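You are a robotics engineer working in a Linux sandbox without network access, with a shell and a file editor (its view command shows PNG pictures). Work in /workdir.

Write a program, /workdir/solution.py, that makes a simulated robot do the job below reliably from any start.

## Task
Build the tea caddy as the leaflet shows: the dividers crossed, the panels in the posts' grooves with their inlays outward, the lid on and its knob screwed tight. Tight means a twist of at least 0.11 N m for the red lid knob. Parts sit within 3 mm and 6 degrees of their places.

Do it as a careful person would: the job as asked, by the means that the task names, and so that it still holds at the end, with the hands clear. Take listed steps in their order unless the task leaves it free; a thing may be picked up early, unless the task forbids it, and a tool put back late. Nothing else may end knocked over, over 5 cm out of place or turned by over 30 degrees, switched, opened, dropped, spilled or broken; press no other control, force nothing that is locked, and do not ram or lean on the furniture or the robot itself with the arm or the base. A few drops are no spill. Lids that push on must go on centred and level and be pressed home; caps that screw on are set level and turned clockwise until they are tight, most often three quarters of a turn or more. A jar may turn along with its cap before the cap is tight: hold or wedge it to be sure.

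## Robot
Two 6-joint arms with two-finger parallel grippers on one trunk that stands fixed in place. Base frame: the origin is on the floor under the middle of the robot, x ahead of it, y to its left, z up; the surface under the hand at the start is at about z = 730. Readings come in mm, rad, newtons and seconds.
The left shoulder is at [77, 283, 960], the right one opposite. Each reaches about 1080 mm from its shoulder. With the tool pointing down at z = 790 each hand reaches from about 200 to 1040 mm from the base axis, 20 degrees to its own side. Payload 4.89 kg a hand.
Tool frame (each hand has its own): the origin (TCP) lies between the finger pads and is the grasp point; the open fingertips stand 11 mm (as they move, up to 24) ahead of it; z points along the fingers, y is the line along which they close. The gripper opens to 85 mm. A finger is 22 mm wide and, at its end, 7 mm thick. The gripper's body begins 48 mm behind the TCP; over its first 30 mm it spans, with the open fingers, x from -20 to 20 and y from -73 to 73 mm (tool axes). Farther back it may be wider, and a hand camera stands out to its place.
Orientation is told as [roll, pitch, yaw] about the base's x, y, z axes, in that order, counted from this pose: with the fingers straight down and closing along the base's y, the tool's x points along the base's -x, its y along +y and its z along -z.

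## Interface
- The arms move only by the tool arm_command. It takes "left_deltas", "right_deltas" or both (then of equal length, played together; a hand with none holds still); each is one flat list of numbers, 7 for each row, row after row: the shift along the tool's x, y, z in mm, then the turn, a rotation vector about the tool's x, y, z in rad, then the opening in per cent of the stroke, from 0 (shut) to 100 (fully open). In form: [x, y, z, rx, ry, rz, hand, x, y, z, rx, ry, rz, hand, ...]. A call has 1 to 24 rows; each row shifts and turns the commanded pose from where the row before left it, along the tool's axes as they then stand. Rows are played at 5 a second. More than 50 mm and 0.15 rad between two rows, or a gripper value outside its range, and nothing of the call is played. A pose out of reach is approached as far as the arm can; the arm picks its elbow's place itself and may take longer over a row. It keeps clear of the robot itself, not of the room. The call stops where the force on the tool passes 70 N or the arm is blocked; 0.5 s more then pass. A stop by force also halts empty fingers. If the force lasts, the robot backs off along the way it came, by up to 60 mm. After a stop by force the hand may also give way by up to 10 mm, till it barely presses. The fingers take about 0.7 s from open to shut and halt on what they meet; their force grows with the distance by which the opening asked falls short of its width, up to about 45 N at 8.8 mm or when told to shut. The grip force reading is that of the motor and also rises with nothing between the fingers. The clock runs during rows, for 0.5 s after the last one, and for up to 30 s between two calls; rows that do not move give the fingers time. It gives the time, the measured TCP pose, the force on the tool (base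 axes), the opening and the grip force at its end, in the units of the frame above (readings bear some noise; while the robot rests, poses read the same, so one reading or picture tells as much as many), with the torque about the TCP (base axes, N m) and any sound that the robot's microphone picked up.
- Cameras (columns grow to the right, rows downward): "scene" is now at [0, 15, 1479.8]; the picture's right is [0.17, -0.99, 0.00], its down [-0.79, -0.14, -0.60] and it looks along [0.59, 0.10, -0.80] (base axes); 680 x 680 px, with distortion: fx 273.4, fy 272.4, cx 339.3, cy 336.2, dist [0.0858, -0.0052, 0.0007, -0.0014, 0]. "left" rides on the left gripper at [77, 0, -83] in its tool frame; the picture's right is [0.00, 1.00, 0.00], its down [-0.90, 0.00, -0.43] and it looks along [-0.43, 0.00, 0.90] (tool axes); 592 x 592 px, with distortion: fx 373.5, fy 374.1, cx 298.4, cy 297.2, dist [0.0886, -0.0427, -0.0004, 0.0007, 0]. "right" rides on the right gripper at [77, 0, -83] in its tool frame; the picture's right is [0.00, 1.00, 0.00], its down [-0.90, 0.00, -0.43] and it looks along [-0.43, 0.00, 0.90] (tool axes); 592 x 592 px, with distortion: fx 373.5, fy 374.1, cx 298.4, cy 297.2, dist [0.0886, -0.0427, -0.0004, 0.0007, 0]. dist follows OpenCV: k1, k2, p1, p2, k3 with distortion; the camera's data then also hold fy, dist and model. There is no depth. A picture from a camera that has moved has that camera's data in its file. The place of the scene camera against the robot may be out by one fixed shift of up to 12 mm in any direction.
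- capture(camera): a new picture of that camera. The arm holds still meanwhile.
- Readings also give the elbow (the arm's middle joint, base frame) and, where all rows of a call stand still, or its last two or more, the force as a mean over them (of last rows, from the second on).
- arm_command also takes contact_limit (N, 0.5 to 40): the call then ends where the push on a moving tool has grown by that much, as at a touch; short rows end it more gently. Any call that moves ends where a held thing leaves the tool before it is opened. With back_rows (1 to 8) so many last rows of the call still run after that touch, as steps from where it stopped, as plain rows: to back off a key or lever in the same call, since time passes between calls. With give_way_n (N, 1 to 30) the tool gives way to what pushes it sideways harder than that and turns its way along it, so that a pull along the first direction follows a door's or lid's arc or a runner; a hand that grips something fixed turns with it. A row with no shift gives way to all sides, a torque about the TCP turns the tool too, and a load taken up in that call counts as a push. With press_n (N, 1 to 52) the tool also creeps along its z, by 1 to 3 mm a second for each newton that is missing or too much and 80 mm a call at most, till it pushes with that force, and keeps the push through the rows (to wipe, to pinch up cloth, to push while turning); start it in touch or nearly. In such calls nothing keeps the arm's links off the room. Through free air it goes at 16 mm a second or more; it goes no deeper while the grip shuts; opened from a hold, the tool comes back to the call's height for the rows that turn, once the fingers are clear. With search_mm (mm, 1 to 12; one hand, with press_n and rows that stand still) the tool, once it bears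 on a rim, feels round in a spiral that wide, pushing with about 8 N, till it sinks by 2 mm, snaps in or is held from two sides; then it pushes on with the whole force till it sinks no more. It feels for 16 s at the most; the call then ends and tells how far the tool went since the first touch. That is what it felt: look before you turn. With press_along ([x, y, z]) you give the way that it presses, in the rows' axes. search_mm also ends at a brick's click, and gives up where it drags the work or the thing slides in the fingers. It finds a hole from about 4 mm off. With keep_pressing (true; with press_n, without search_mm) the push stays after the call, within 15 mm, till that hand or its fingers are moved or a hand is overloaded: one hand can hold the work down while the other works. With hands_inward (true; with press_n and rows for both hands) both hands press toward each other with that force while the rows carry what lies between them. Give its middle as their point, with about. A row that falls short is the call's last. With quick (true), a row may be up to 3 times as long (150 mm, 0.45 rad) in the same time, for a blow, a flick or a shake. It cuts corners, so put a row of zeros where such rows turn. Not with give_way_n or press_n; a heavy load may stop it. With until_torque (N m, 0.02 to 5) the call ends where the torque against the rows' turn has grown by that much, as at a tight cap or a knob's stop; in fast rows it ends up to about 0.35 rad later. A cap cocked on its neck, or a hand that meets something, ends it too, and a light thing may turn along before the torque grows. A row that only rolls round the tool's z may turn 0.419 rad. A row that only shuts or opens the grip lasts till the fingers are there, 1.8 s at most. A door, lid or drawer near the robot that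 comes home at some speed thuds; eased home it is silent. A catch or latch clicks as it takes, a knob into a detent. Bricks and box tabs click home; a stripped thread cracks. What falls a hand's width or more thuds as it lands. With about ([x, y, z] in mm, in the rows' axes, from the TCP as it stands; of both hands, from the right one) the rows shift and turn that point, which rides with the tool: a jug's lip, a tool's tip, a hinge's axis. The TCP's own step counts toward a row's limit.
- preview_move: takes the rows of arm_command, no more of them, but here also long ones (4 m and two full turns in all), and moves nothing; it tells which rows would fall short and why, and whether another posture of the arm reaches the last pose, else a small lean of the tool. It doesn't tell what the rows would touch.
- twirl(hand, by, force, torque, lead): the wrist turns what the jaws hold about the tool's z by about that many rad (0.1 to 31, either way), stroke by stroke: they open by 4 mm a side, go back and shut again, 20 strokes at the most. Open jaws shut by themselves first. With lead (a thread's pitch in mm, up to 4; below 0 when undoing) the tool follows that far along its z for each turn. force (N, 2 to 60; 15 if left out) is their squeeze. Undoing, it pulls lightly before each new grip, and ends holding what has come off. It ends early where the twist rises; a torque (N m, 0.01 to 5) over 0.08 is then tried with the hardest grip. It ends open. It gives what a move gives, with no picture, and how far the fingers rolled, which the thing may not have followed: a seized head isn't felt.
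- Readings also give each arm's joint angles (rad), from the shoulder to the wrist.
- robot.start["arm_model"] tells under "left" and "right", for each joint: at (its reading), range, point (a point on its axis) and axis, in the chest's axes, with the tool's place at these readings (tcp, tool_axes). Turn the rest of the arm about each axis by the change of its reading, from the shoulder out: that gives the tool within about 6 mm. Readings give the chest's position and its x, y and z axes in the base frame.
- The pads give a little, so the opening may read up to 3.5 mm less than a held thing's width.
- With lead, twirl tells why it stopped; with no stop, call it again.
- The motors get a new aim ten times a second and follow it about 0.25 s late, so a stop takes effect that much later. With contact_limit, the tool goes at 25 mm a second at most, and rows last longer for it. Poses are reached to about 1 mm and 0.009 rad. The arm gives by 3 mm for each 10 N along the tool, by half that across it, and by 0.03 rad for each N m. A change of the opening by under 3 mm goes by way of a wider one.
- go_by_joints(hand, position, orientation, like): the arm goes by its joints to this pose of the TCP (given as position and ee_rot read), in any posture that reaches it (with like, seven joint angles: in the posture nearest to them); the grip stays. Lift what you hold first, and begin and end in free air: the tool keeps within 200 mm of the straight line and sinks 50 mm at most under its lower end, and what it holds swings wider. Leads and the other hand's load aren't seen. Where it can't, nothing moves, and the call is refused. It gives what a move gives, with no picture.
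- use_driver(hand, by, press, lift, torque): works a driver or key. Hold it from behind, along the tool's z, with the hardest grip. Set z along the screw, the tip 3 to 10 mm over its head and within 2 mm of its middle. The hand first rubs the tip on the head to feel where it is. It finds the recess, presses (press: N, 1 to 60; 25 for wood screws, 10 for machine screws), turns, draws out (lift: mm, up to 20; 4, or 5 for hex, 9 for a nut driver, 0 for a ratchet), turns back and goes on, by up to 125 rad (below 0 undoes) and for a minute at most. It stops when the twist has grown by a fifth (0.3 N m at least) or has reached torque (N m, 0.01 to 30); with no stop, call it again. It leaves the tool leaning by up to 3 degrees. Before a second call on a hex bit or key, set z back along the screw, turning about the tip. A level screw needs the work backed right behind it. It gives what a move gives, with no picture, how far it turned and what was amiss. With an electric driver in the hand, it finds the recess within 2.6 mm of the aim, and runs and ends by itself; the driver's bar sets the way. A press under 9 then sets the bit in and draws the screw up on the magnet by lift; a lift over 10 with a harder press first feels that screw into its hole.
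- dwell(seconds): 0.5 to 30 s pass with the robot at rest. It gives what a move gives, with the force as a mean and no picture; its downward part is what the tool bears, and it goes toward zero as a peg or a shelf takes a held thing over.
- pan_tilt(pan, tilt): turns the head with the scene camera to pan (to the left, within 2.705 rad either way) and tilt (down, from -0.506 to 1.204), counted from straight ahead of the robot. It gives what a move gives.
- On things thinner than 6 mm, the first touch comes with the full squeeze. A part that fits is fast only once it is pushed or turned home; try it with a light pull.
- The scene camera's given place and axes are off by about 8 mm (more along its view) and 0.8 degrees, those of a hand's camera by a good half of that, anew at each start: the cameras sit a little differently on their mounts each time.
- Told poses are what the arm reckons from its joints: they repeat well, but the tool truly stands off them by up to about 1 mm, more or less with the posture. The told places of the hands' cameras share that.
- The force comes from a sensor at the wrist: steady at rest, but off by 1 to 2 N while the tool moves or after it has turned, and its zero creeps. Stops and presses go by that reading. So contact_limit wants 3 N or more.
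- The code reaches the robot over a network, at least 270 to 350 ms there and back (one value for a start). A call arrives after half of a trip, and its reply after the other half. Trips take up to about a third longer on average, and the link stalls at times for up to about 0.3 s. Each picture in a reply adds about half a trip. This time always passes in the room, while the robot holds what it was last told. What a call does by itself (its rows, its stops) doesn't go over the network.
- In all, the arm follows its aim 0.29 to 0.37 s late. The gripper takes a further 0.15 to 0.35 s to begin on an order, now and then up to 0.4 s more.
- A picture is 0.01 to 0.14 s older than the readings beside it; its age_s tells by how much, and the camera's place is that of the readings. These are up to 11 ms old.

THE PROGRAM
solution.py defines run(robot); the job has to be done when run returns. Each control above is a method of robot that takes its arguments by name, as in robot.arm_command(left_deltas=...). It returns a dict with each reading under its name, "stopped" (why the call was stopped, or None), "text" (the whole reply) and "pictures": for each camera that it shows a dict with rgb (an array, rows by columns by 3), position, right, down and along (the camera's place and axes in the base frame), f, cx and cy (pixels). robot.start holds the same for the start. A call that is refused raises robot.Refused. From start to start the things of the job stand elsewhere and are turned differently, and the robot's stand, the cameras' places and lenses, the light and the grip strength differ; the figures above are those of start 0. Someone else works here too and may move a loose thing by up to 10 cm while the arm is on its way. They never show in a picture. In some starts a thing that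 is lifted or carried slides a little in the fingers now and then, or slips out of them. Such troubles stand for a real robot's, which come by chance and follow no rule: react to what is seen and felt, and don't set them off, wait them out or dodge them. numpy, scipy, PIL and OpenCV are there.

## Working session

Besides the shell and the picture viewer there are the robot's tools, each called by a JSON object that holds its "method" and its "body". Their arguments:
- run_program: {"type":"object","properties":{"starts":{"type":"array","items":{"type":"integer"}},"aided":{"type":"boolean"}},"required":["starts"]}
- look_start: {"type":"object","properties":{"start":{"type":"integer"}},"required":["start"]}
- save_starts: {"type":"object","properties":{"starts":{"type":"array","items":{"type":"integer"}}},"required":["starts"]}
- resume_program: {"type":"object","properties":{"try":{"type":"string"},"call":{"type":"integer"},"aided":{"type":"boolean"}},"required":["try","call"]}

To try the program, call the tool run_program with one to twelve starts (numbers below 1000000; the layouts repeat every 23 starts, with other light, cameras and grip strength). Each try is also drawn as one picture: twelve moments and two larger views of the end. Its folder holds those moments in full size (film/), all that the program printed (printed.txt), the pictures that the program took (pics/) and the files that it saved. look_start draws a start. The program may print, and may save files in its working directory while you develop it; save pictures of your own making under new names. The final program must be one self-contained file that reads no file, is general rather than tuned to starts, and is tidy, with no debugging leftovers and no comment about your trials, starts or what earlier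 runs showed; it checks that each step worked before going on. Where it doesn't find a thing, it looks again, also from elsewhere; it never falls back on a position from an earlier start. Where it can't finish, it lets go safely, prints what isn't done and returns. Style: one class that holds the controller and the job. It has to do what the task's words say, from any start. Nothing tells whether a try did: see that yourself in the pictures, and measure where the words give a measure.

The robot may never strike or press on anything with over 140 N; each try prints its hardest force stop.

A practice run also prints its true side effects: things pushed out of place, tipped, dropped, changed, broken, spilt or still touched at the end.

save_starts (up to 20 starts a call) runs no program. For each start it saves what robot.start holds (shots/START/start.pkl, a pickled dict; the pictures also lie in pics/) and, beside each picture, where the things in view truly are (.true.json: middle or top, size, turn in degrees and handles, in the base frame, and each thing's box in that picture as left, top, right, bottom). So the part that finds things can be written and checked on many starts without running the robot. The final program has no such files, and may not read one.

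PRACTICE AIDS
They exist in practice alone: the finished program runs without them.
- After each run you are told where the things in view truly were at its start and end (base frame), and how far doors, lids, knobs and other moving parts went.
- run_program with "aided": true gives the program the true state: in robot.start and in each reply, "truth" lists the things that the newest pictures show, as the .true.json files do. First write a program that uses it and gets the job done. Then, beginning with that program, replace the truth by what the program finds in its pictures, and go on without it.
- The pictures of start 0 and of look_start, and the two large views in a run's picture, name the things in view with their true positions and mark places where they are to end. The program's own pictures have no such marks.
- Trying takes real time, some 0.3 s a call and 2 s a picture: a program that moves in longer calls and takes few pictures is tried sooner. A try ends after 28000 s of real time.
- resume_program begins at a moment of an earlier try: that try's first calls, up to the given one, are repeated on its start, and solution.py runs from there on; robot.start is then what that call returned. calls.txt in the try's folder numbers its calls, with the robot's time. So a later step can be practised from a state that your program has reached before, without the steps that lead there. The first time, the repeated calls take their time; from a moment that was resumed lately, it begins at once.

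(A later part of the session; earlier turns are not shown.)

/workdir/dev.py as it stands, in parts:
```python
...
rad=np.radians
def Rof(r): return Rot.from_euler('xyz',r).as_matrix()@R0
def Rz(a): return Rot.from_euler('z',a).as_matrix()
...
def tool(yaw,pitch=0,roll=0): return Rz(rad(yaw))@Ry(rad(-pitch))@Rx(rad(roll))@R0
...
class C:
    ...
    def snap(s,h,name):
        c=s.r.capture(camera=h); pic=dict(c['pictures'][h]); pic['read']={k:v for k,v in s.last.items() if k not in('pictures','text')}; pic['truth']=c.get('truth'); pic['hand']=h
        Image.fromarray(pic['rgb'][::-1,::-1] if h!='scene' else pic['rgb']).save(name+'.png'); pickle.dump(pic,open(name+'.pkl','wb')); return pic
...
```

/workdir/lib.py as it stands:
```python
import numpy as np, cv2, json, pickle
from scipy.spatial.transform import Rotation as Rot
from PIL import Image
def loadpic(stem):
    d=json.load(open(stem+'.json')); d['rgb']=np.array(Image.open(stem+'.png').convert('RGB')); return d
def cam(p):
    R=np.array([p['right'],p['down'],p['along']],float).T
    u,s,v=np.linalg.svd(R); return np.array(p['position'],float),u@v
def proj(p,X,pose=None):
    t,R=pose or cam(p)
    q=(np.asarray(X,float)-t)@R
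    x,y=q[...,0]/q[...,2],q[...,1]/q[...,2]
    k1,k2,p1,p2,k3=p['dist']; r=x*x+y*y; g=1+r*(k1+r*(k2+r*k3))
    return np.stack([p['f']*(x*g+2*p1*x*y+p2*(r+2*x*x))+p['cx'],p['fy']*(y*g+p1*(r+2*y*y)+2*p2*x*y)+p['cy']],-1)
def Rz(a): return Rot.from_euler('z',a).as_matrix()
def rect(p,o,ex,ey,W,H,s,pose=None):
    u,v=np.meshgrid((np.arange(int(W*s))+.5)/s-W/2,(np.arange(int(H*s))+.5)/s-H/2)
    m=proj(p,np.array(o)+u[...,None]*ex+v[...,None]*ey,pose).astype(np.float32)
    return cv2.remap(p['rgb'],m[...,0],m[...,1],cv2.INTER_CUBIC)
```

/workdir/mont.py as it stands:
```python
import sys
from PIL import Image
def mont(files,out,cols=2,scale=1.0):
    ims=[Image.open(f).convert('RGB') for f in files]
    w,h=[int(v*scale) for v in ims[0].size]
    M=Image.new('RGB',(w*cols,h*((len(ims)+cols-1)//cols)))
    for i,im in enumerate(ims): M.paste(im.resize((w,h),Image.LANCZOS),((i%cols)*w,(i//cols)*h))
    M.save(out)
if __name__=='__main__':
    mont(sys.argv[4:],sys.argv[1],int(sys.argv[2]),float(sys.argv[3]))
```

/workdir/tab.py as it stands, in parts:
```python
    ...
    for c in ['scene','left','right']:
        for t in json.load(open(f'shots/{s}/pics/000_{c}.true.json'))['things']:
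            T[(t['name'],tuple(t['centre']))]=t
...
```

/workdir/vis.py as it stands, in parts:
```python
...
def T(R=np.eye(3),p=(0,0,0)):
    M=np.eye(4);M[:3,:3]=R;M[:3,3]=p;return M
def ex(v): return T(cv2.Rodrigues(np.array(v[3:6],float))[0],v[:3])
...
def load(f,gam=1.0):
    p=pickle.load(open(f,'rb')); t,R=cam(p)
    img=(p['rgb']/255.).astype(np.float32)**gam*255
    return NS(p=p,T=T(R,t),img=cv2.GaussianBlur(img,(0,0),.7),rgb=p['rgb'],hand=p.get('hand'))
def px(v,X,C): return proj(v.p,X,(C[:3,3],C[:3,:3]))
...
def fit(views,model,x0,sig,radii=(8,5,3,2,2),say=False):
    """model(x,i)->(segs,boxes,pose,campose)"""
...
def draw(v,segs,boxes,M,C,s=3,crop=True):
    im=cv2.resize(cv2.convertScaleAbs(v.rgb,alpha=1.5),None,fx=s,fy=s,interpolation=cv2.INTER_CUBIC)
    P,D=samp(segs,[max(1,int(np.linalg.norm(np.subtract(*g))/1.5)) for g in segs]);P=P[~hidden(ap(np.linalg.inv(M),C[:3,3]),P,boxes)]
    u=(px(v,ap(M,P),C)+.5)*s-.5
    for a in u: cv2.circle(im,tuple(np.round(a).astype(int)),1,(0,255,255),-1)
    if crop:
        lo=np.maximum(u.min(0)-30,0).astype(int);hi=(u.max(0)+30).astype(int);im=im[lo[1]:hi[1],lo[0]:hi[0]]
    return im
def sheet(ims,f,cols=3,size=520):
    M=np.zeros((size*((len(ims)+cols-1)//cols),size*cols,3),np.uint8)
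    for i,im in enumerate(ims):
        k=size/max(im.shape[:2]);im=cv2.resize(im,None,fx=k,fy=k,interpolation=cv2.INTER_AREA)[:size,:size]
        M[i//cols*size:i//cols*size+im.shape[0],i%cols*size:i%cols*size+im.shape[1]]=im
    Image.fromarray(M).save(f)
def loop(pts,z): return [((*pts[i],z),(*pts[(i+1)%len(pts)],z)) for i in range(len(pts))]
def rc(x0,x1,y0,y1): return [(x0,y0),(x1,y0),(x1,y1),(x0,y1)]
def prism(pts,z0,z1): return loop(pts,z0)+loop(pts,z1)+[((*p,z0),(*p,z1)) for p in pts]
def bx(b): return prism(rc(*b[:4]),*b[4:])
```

```bash
cd /workdir; d=$(ls -d runs/*|tail -1); grep -v "None$" $d/printed.txt; grep grip $d/printed.txt; python3 mont.py m1.png 3 1 $d/knob0.png $d/knob1.png $d/lid_held.png $d/lidside.png $d/lidunder.png $d/lidunder2.png $d/gripside.png $d/rack4.png $d/rack9.png
```

```text
{'name': 'veneered caddy lid', 'centre': [539.0, 78.0, 756.0], 'size': [150.0, 150.0, 35.0], 'yaw': 2.0, 'tilt': 0, 'foot_top_z': [739.0, 774.0]}
grip 55 55.1 0.0 [-0.1, 0.5, -0.3] None
grip 0 44.1 44.4 [0.4, 0.2, 0.7] None
```

View /workdir/m1.png

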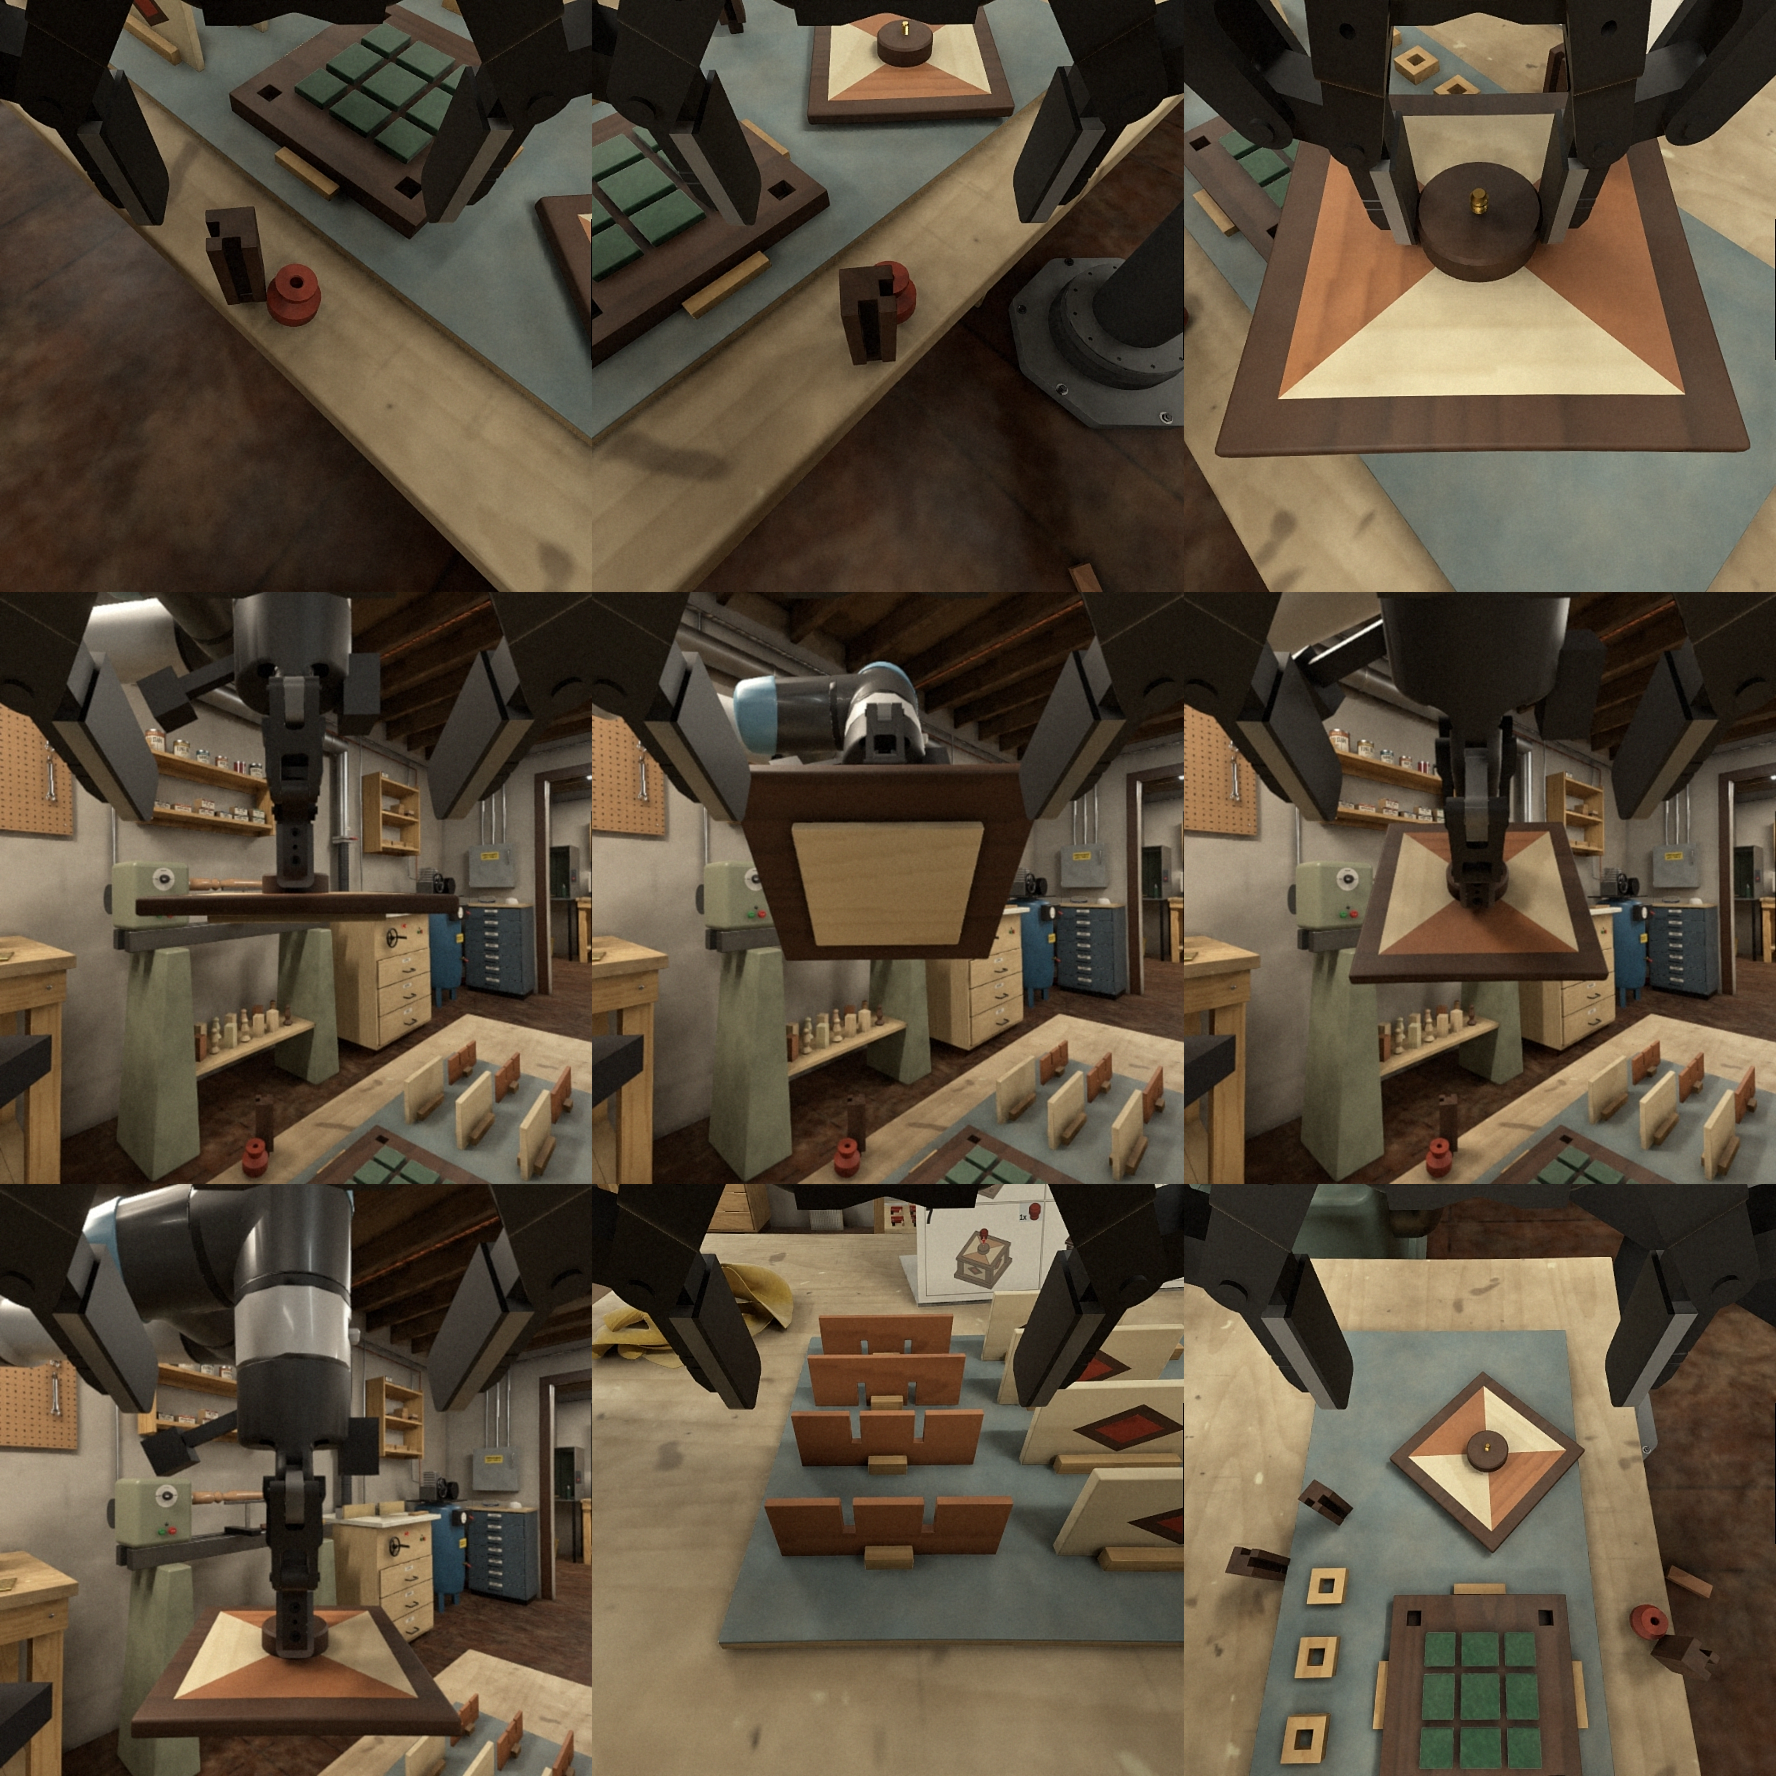

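```bash
cd /workdir; cat >> vis.py <<'E'
def basesegs(half=80,hp=60,hs=6.25,pi=16.25,pj=21.75,po=48,ph=5):
    segs=loop(rc(-half,half,-half,half),0);boxes=[[-half,half,-half,half,-16,0]]
    for a in(-1,1):
        for b in(-1,1): segs+=loop(rc(a*hp-hs,a*hp+hs,b*hp-hs,b*hp+hs),0)
    S=[(-po,-pj),(-pi,pi),(pj,po)]
    for a in S:
        for b in S: segs+=loop(rc(*a,*b),ph)
    return segs,boxes
def calib(V,B,yaw):
    from scipy.optimize import least_squares
    U=[]
    for v in V:
        f=v.img; m=((f[...,1]>1.08*f[...,0])&(f[...,1]>1.12*f[...,2])).astype(np.uint8)
        m=cv2.morphologyEx(cv2.morphologyEx(m,cv2.MORPH_OPEN,np.ones((5,5))),cv2.MORPH_CLOSE,np.ones((21,21)))
        n,l,st,ce=cv2.connectedComponentsWithStats(m);k=1+st[1:,4].argmax()
        c=cv2.findContours((l==k).astype(np.uint8),0,1)[0][0];q=cv2.approxPolyDP(cv2.convexHull(c),20,True)[:,0].astype(float)
        h=np.c_[q,np.ones(len(q))];z=np.cross(np.cross(h[0],h[2]),np.cross(h[1],h[3]));U.append(z[:2]/z[2])
    r=least_squares(lambda x:np.r_[np.concatenate([px(v,np.r_[x[:2],760],v.T@ex([*x[2:5],0,0,0]))-u for v,u in zip(V,U)]),x[2:5]/5],[*B[:2],0,0,0])
    bs=basesegs();n=len(V)
    def model(x,i): return *bs,T(Rz(x[3]),x[:3]),V[i].T@ex(x[10+6*i:16+6*i])@ex(x[4:10])
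    x,sd=fit(V,model,[*r.x[:2],755,rad(yaw),*r.x[2:5],0,0,0]+[0]*6*n,[3,3,3,.02]+[5]*3+[.01]*3+([.3]*3+[.001]*3)*n,(5,3,2,2),True)
    print(x[:3],np.degrees(x[3]),x[4:7],x[7:10]*1000)
    return T(Rz(x[3]),x[:3]),ex(x[4:10])
E
cat > t1.py <<'E'
from vis import *
np.set_printoptions(precision=2,suppress=True,linewidth=150)
d='runs/008_start0/'
B,K=calib([load(d+f'cal{i}.pkl') for i in range(6)],[704,230],-135)
pickle.dump((B,K),open('cal008.pkl','wb'))
ims=[]
def go(name,files,f,x0,sig,radii=(6,4,3,2,2),show=2):
    V=[load(d+n+'.pkl') for n in files];n=len(x0)
    def model(x,i): return *f(x[:n]),V[i].T@ex(x[n+6*i:n+6+6*i])@K
    x,sd=fit(V,model,list(x0)+[0]*6*len(V),list(sig)+([.25]*3+[.0007]*3)*len(V),radii)
    print(name,x[:n],'\n    sd',sd[:n])
    for i in range(show): ims.append(draw(V[i],*model(x,i)))
def pan(x):
    L,t,h,dx,dz,zc,rl,rw,rh=x[:9];segs=[];boxes=[]
    for k in range(4):
        cx,cy=x[9+2*k:11+2*k];b=[cx-L,cx+L,cy-t,cy+t,-16,-16+h];boxes.append(b);segs+=bx(b)
        P=[(cx-dx,cy-t,zc),(cx,cy-t,zc+dz),(cx+dx,cy-t,zc),(cx,cy-t,zc-dz)];segs+=[(P[i-1],P[i]) for i in range(4)]
        for s in(-1,1):
            b=[cx-rl,cx+rl,*sorted([cy+s*(t+.3),cy+s*rw]),-16,-16+rh];boxes.append(b);segs+=loop(rc(*b[:4]),b[5])
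    return segs,boxes,B
go('panel',['rack0','rack1','rack2','rack3'],pan,[54.5,3.5,56,32,15,12,32,12,11]+[-185,-65,-185,3,-185,71,-185,139],[2]*17)
def div(x):
    L,t,h,sx,sw,sd,rl,rw,rh=x[:9];segs=[];boxes=[]
    for k in range(4):
        cx,cy=x[9+2*k:11+2*k];z0,z1=(-16,-16+h) if k<2 else (-16+h,-16);zs=z1-sd if k<2 else z1+sd
        P=[(-L,z0),(L,z0),(L,z1),(sx+sw,z1),(sx+sw,zs),(sx-sw,zs),(sx-sw,z1),(-sx+sw,z1),(-sx+sw,zs),(-sx-sw,zs),(-sx-sw,z1),(-L,z1)]
        segs+=[tuple((cx+p[0],cy+p[2],p[1]) for p in s) for s in prism(P,-t,t)]
        boxes+=[[cx-L,cx+L,cy-t,cy+t,*sorted([z0,zs])]]+[[cx+a,cx+b,cy-t,cy+t,*sorted([z0,z1])] for a,b in[(-L,-sx-sw),(sw-sx,sx-sw),(sx+sw,L)]]
        for s in(-1,1):
            b=[cx-rl,cx+rl,*sorted([cy+s*(t+.3),cy+s*rw]),-16,-16+rh];boxes.append(b);segs+=loop(rc(*b[:4]),b[5])
    return segs,boxes,B
go('div',['rack4','rack5','rack6'],div,[55.5,2.5,40,19,3,20,12,11,10]+[-325,-65,-325,3,-325,71,-325,139],[2]*17)
def sock(x):
    o,i,h,y,x0,dx=x[:6];segs=[]
    for k in range(4):
        c=x0+dx*k;segs+=loop(rc(c-o,c+o,y-o,y+o),h)+loop(rc(c-i,c+i,y-i,y+i),h)
    segs+=loop(rc(x[6],x[7],x[8],x[9]),-16)
    for k in range(4):
        segs+=[tuple(Rz(k*np.pi/2)@np.array(p) for p in s) for s in loop(rc(80.3,x[10],-x[11],x[11]),x[12])[:3]]
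    return segs,[[-80,80,-80,80,-16,0]],B
go('sock',['rack7','rack8','rack9','cal0','cal1','cal2','rack4'],sock,[16,6.5,-6,145,-90,60,-400,400,-110,190,89,25,-7],[2]*6+[5]*4+[2]*3)
def circ(r,z,n=24): return loop([(r*np.cos(a),r*np.sin(a)) for a in np.arange(n)*2*np.pi/n],z)
def lid(x):
    h,v,zt,zb,r,zboss=x[3:9]
    segs=loop(rc(-h,h,-h,h),zt)+loop(rc(-h,h,-h,h),zb)+loop(rc(-v,v,-v,v),zt)+[((a*v,b*v,zt),(a*17,b*17,zt)) for a in(-1,1) for b in(-1,1)]+circ(r,zboss)+circ(r,zt)
    return segs,[[-h,h,-h,h,zb,zt],[-20,20,-9,9,zt,zboss],[-9,9,-20,20,zt,zboss],[-15.4,15.4,-15.4,15.4,zt,zboss]],T(Rz(x[2]),[x[0],x[1],739])
go('lid',['lid1','lid3','lid0','lid2'],lid,[539,78,rad(2),75,60,14,6,22,27],[2,2,.02]+[2]*6,(8,6,4,3,2,2))
sheet(ims,'m1.png',3,600)
E
time python3 t1.py
```

```text
5 inl 0.763081 rms 0.4122964403325805
3 inl 0.9117973 rms 0.3548000415961498
2 inl 0.9580484 rms 0.3604206285770172
2 inl 0.9627676 rms 0.36058565990410907
[703.66 229.69 755.47] -135.22730535917574 [ 0.64 -2.26 -7.87] [-7.32  4.18 11.19]
panel [  54.29    3.38   54.98   32.26   17.     11.1    35.04   11.9     8.53 -185.15  -66.05 -185.21    2.21 -185.28   70.48 -185.27  138.82] 
    sd [0.03 0.01 0.07 0.1  0.05 0.08 0.04 0.03 0.09 0.14 0.13 0.14 0.13 0.14 0.14 0.15 0.16]
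div [  55.36    2.36   39.61   19.01    3.03   20.42   11.94   10.84    9.18 -325.08  -66.75 -325.1     1.39 -325.12   69.54 -325.15  137.64] 
    sd [0.05 0.01 0.04 0.03 0.02 0.09 0.05 0.04 0.06 0.16 0.15 0.17 0.18 0.18 0.22 0.18 0.27]
sock [  15.9     6.89   -5.22  145.11  -90.07   60.06 -399.63  400.96 -109.59  189.57   90.51   24.82   -9.28] 
    sd [0.01 0.02 0.08 0.07 0.06 0.03 0.27 0.23 0.05 0.08 0.05 0.04 0.09]
lid [539.15  77.78   0.03  74.56  60.2   15.75   6.75  22.08  27.34] 
    sd [0.15 0.14 0.   0.1  0.08 0.28 0.31 0.04 0.27]
real	0m9.643s
user	0m12.048s
sys	0m0.164s
```

View /workdir/m1.png

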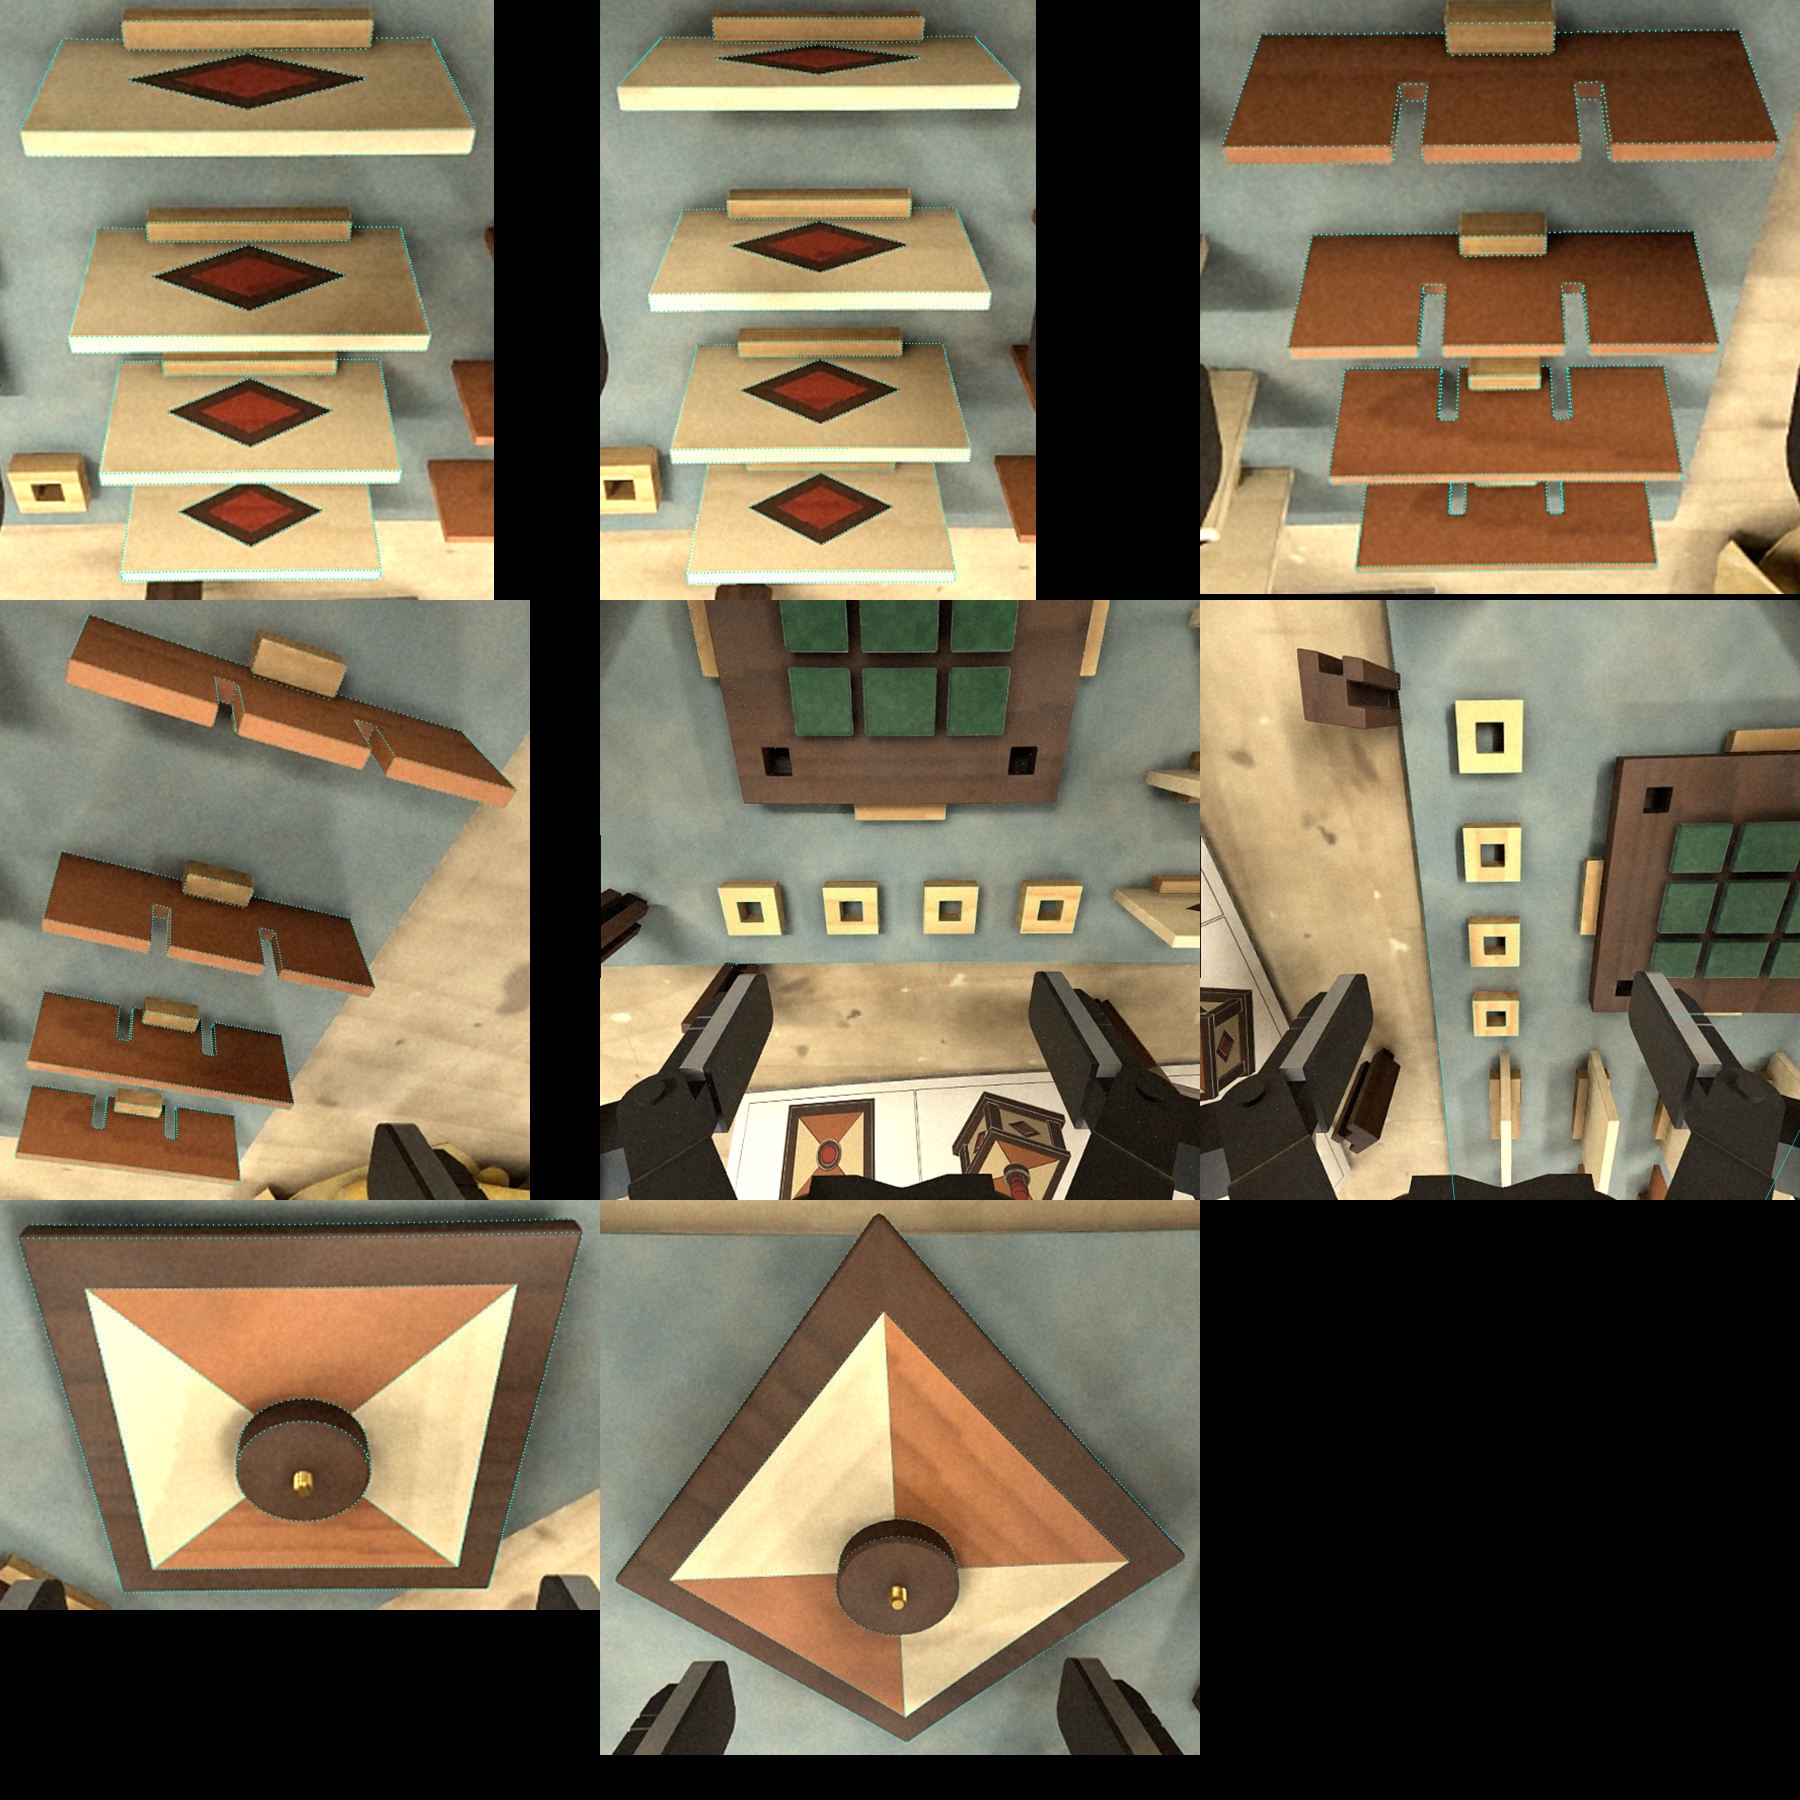

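```bash
cd /workdir; cat > t1.py <<'E'
from vis import *
np.set_printoptions(precision=2,suppress=True,linewidth=150)
d='runs/005_start1/'
B,K=calib([load(d+f'cal{i}.pkl') for i in range(8)],[739,194],-135)
ims=[]
def post(h,g,gd,L,t,tl):
    P=[(-h,-h),(h,-h),(h,-g),(h-gd,-g),(h-gd,g),(h,g),(h,h),(g,h),(g,h-gd),(-g,h-gd),(-g,h),(-h,h)]
    segs=prism(P,0,L)+prism(rc(-t,t,-t,t),-tl,0)
    boxes=[[-h,h,-h,-g,0,L],[-h,-g,-h,h,0,L],[-h,h-gd,-h,h-gd,0,L],[g,h,g,h,0,L],[-t,t,-t,t,-tl,0]]
    return segs,boxes
V=[load(d+n+'.pkl') for n in ['post0','post1','post2','post3','post4','post_pre']]
def model(x,i): return *post(*x[4:8],5.8,10),T(Rz(x[3]),x[:3]),V[i].T@ex(x[8+6*i:14+6*i])@K
x,sd=fit(V,model,[556,229,740,rad(-72),11,4,6,56]+[0]*36,[1,1,1,.02,1,1,1,1]+([.25]*3+[.0007]*3)*6,(5,3,2,2),True);print(x[:8],sd[:8])
ims+=[draw(V[i],*model(x,i)) for i in range(6)]
V=[load(d+n+'.pkl') for n in ['hp4','hp5','hp6','hp7']]
def model(x,i):
    r=V[i].p['read'];H=T(Rof(r['left_ee_rot']),r['left_position'])
    return *post(11,*x[6:11]),H@T(tool(18).T@Rz(rad(-72)),[0,0,56]),V[i].T@ex(x[11+6*i:17+6*i])@ex(x[:6])
x,sd=fit(V,model,[0]*6+[4,6,56,5.8,10]+[0]*24,[4]*3+[.01]*3+[1]*5+([.4]*3+[.001]*3)*4,(14,10,8,5,3,2,2),True);print(x[:11],sd[:11])
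ims+=[draw(V[i],*model(x,i)) for i in (0,1,3)]
sheet(ims,'m1.png',3,450)
ims=[]
for n,yaw in(('knob0',0),('knob1',0),('knob2',0)):
    v=load(d+n+'.pkl'); u=px(v,np.array([408,-161,745.]),v.T).astype(int); ims.append(cv2.resize(cv2.convertScaleAbs(v.rgb[u[1]-55:u[1]+55,u[0]-55:u[0]+55],alpha=1.3),None,fx=6,fy=6,interpolation=cv2.INTER_CUBIC))
for n in('knob0','knob2'):
    v=load('runs/008_start0/'+n+'.pkl'); u=px(v,np.array([553,299,745.]),v.T).astype(int); ims.append(cv2.resize(cv2.convertScaleAbs(v.rgb[u[1]-55:u[1]+55,u[0]-55:u[0]+55],alpha=1.6),None,fx=6,fy=6,interpolation=cv2.INTER_CUBIC))
v=load('runs/008_start0/lid_held.pkl');ims.append(cv2.resize(cv2.convertScaleAbs(v.rgb[330:440,245:355][::-1,::-1],alpha=1.6),None,fx=6,fy=6,interpolation=cv2.INTER_CUBIC))
sheet(ims,'m2.png',3,450)
E
time python3 t1.py
```

```text
5 inl 0.9427771 rms 0.33304991402511813
3 inl 0.950347 rms 0.33738998110049906
2 inl 0.9536356 rms 0.3369209530507696
2 inl 0.9541132 rms 0.3388283354903865
[739.31 194.2  755.3 ] -135.15724956840805 [7.02 0.62 3.95] [-7.    3.17 -0.49]
5 inl 0.9268523 rms 0.3055746751656419
3 inl 0.92459625 rms 0.30519504169517114
2 inl 0.951108 rms 0.3177821809353682
2 inl 0.9542401 rms 0.3119505824579007
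[556.26 228.98 740.36  -1.26  10.85   4.01   5.79  55.27] [0.12 0.11 0.33 0.   0.02 0.02 0.04 0.17]
14 inl 0.3233233 rms 0.53168900538922
10 inl 0.7408607 rms 0.44085424251128796
8 inl 0.7785527 rms 0.3882413429355297
5 inl 0.8320165 rms 0.3991139148171669
3 inl 0.83324975 rms 0.38411755122713465
2 inl 0.91232616 rms 0.3894334917622071
2 inl 0.8761134 rms 0.36842010453591784
[  4.51  -2.2  -12.25   0.    -0.02   0.01   3.76  -0.12  56.61   6.04   9.98] [0.82 1.25 0.39 0.01 0.   0.   0.03 0.09 0.16 0.05 0.1 ]
real	0m5.529s
user	0m6.992s
sys	0m0.165s
```

View /workdir/m1.png

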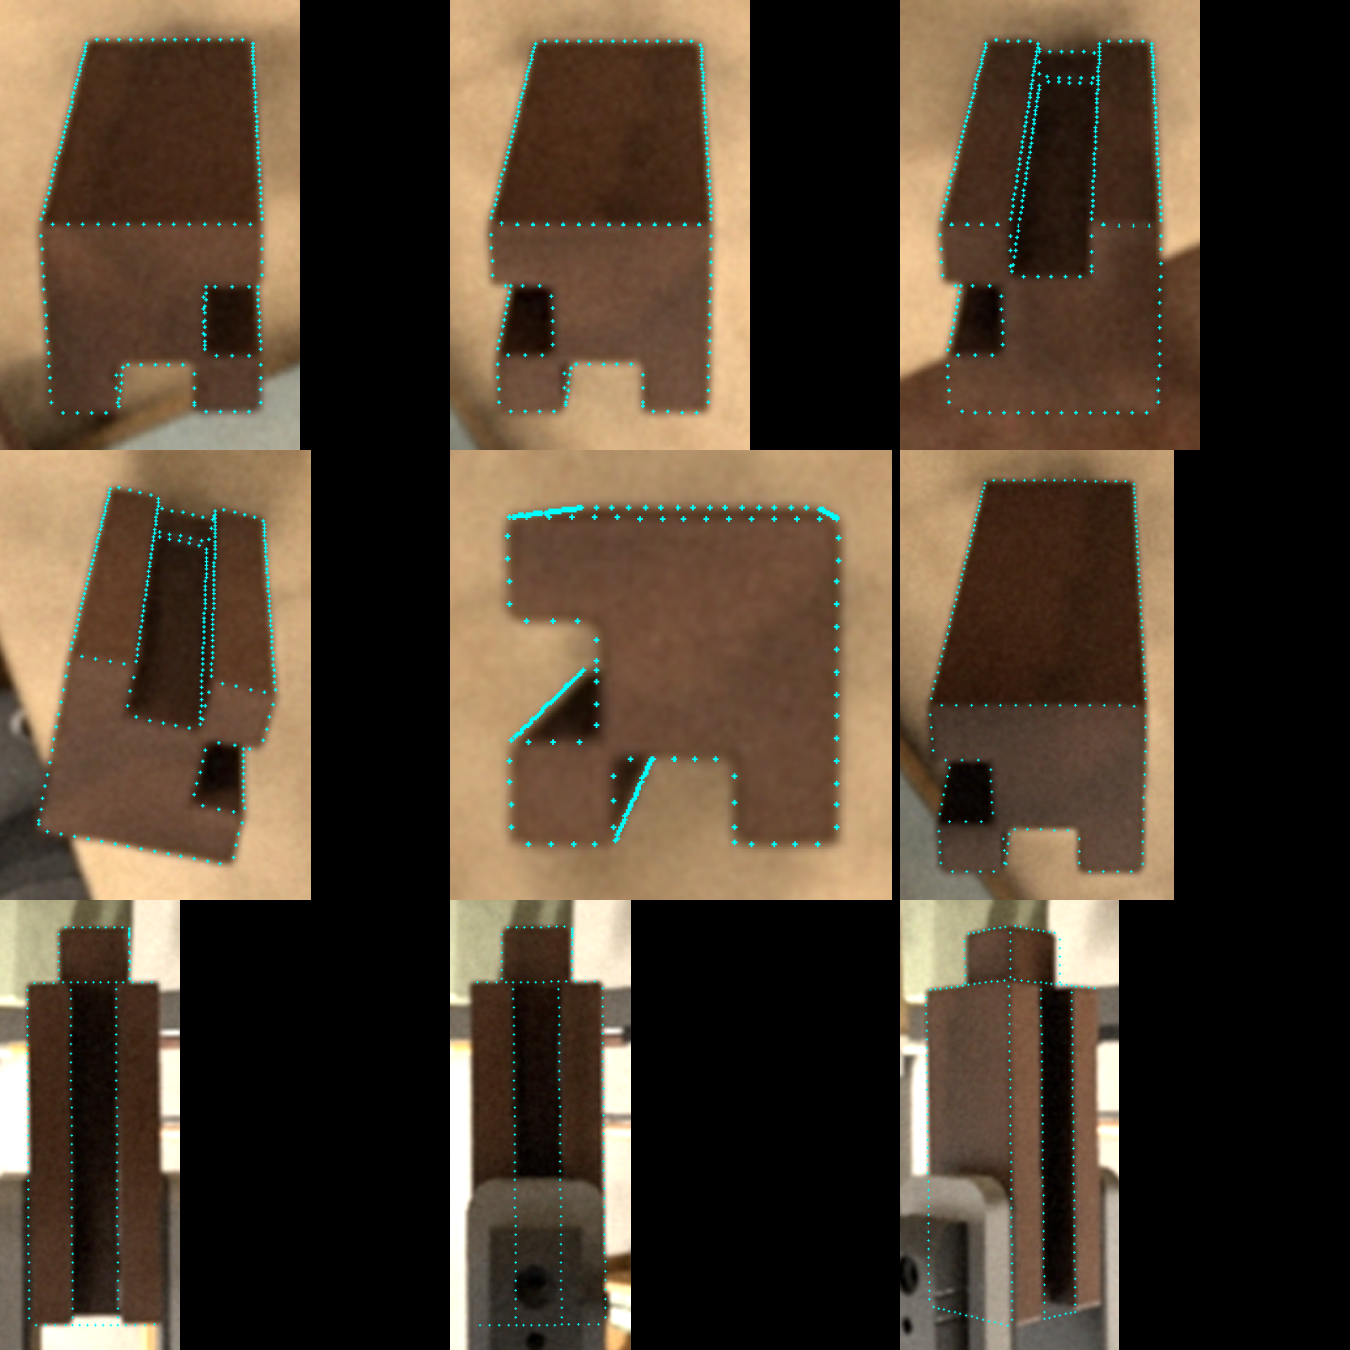

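View /workdir/m2.png

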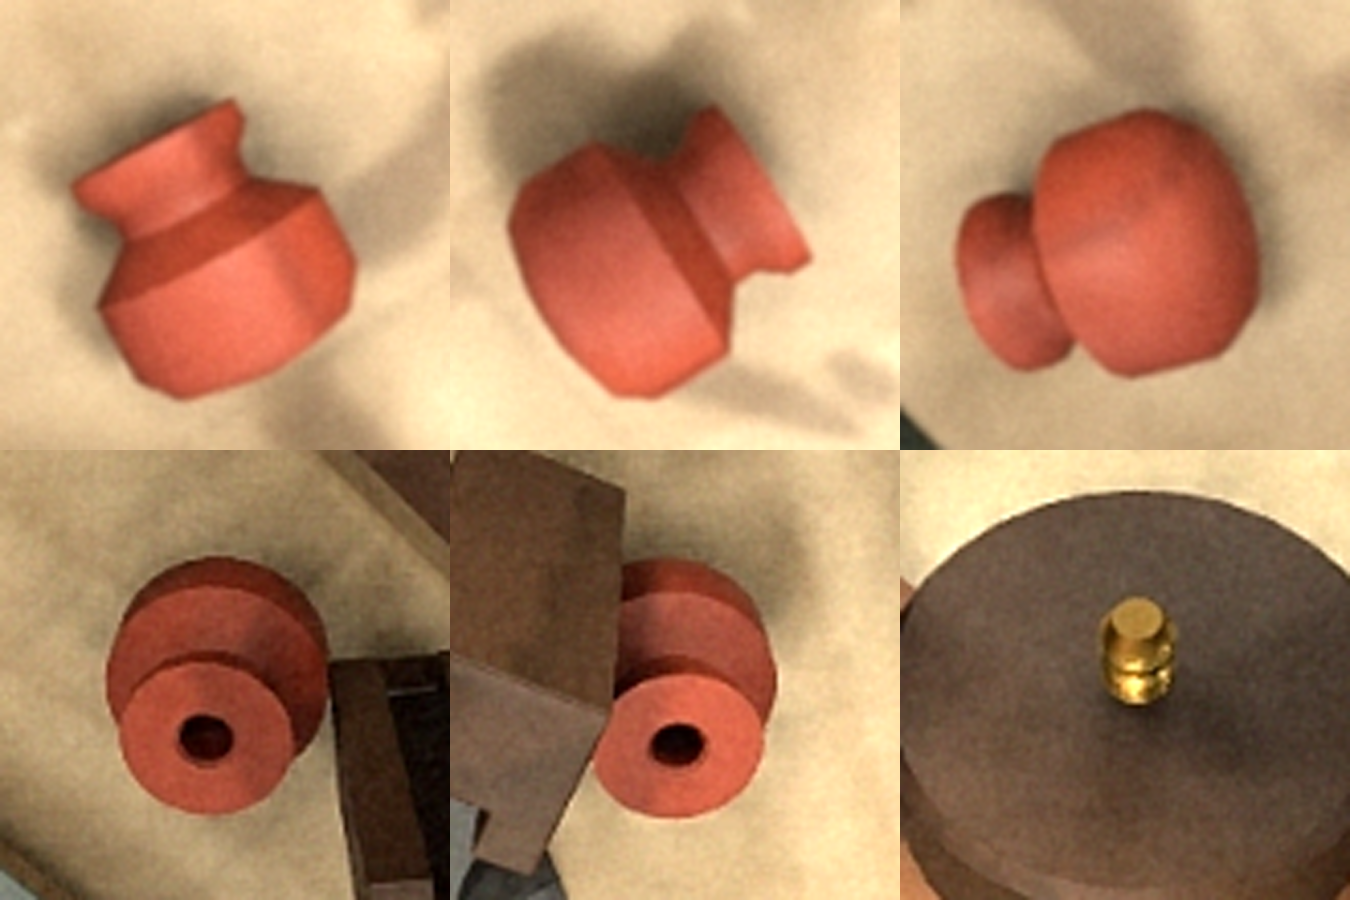

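```bash
cd /workdir; cat > t1.py <<'E'
from vis import *
ims=[]
for s in range(23):
    Tt=sum([json.load(open(f'shots/{s}/pics/000_{c}.true.json'))['things'] for c in ['scene','left','right']],[])
    b=[t for t in Tt if t['name']=='caddy base'][0];Q=Rz(rad(b['yaw']));o=np.array(b['centre'])
    p=pickle.load(open(f'shots/{s}/start.pkl','rb'));p0=p;p=p['pictures']['scene']
    im=rect(p,np.r_[o[:2],735]+Q[:,1]*130,-Q[:,0],-Q[:,1],1300,900,.3);ims.append(im)
    cv2.putText(im,str(s),(5,20),0,.7,(255,255,0),2)
    print(s,p0['head pan, tilt'],p0['left_position'],p0['right_position'],[(np.round(Q.T@(t['centre']-o)),t['yaw']-b['yaw']) for t in Tt if 'leaf' in t['name']][:1],[tuple(np.round(Q.T@(t['centre']-o))[:2].astype(int).tolist()) for t in json.load(open(f'shots/{s}/pics/000_scene.true.json'))['things'] if any(k in t['name'] for k in('post','lid'))])
M=np.vstack([np.hstack((ims+[ims[0]*0])[i:i+4]) for i in range(0,24,4)]);Image.fromarray(M).save('m1.png')
E
python3 t1.py
```

```text
0 [0.173, 0.93] [660.3, 359.1, 1015.2] [622.2, -149.2, 1052.3] [] [(108, 199), (163, 144), (33, -170), (-143, 235), (224, -9), (58, -156)]
1 [0.024, 0.866] [612.2, 443.8, 1041.6] [622.1, -200.2, 999.7] [(array([ 59., 390., 114.]), 11.0)] [(240, 83), (-100, -129), (105, -154), (216, 179), (227, -66), (485, 17)]
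2 [0.119, 0.848] [512.6, 357.9, 1028.9] [537.3, -159.1, 1030.3] [] [(231, 250), (-144, -132), (205, -158), (132, 233), (183, 59), (388, 1)]
3 [0.26, 0.913] [549.1, 499.9, 1046.8] [559.1, -37.6, 1046.5] [] [(136, -28), (-79, -140), (-57, 187), (-208, 201), (202, 127), (489, -8)]
4 [0.08, 0.831] [555.9, 325.9, 1003.2] [682.8, -209.5, 985.9] [(array([ 61., 379., 114.]), 4.0)] [(8, 176), (-2, -153), (332, 25), (347, -37), (234, 170), (426, -1)]
5 [0.119, 0.857] [554.4, 446.3, 1033.3] [618.8, -144.0, 1064.2] [(array([ 55., 396., 114.]), -4.0)] [(33, -120), (148, -95), (80, -151), (268, -84), (295, 125), (318, -57)]
6 [0.204, 0.756] [681.1, 429.2, 1053.6] [557.4, -60.8, 1009.8] [] [(-195, -27), (139, -59), (1, 232), (-13, 109), (209, 120), (396, 0)]
7 [-0.504, 0.881] [555.5, -72.3, 1075.7] [429.4, -526.7, 1088.2] [(array([ 48., 387., 114.]), 360.0)] [(-220, 240), (-89, -128), (154, 127), (65, -133), (381, -33), (275, 129)]
8 [0.232, 0.829] [685.1, 396.6, 1031.1] [557.5, -53.8, 999.2] [] [(-1, -141), (270, 123), (109, 89), (161, -93), (205, 20), (127, 228)]
9 [0.103, 0.873] [597.1, 382.9, 1060.5] [609.4, -181.1, 1068.5] [] [(177, 207), (-17, 209), (-101, -138), (73, -108), (201, -17), (330, -37)]
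10 [0.148, 0.838] [528.6, 364.8, 1011.2] [550.3, -107.9, 1073.4] [] [(115, -161), (121, 187), (-146, 35), (-16, 206), (212, 59), (361, 15)]
11 [-0.524, 0.836] [554.3, -85.3, 1005.0] [441.4, -483.5, 1043.1] [(array([107., 386., 114.]), 8.0)] [(213, 158), (192, 55), (139, 227), (-146, 35), (222, -69), (251, 87)]
12 [0.12, 0.911] [666.2, 430.0, 1066.7] [549.9, -108.4, 1046.2] [] [(100, -135), (6, 204), (-103, -148), (142, -86), (228, 129), (359, -91)]
13 [0.183, 0.764] [665.6, 397.6, 994.0] [553.8, -88.3, 1088.7] [] [(-247, -163), (110, -122), (-30, 236), (85, 238), (267, 100), (242, -18)]
14 [-0.518, 0.834] [555.4, -74.8, 1032.6] [421.3, -500.0, 1034.4] [(array([ 54., 380., 114.]), 5.0)] [(-77, -128), (146, -85), (124, 76), (298, -68), (238, 139), (182, -136)]
15 [0.147, 0.895] [636.0, 370.8, 1002.5] [690.1, -268.1, 1048.1] [] [(-218, 237), (199, 91), (199, -34), (257, 124), (390, 33), (225, -132)]
16 [-0.531, 0.857] [472.3, -39.2, 1001.5] [437.6, -527.8, 985.0] [(array([ 91., 400., 114.]), 15.0)] [(78, 222), (-91, -121), (-182, 183), (347, -69), (300, 87), (201, -140)]
17 [0.098, 0.937] [559.2, 245.8, 1051.6] [626.5, -307.1, 1043.0] [] [(162, 122), (126, 208), (264, 115), (196, 166), (207, -57), (355, -37)]
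18 [0.155, 0.935] [686.5, 327.1, 1000.4] [650.1, -220.2, 1070.5] [] [(148, 170), (-5, -161), (86, 107), (76, 209), (243, -54), (425, -105)]
19 [0.068, 0.944] [623.6, 431.5, 1046.2] [608.5, -200.7, 1007.7] [(array([ 82., 368., 114.]), 1.0)] [(-182, -137), (168, 187), (107, 237), (132, 123), (197, -35), (351, -100)]
20 [0.122, 0.862] [635.0, 468.8, 1048.3] [551.1, -105.6, 1054.9] [] [(124, 235), (112, -93), (55, -134), (198, 151), (226, -57), (428, 19)]
21 [0.047, 0.846] [596.2, 402.8, 1079.2] [556.5, -67.4, 1046.4] [(array([ 73., 363., 114.]), -15.0)] [(-288, 243), (49, -165), (-47, -163), (344, 92), (194, 13), (277, -139)]
22 [0.197, 0.791] [626.5, 391.6, 1079.5] [659.4, -154.3, 1034.4] [] [(-85, -147), (-57, 109), (118, 197), (240, -28), (231, 154), (185, 8)]
```

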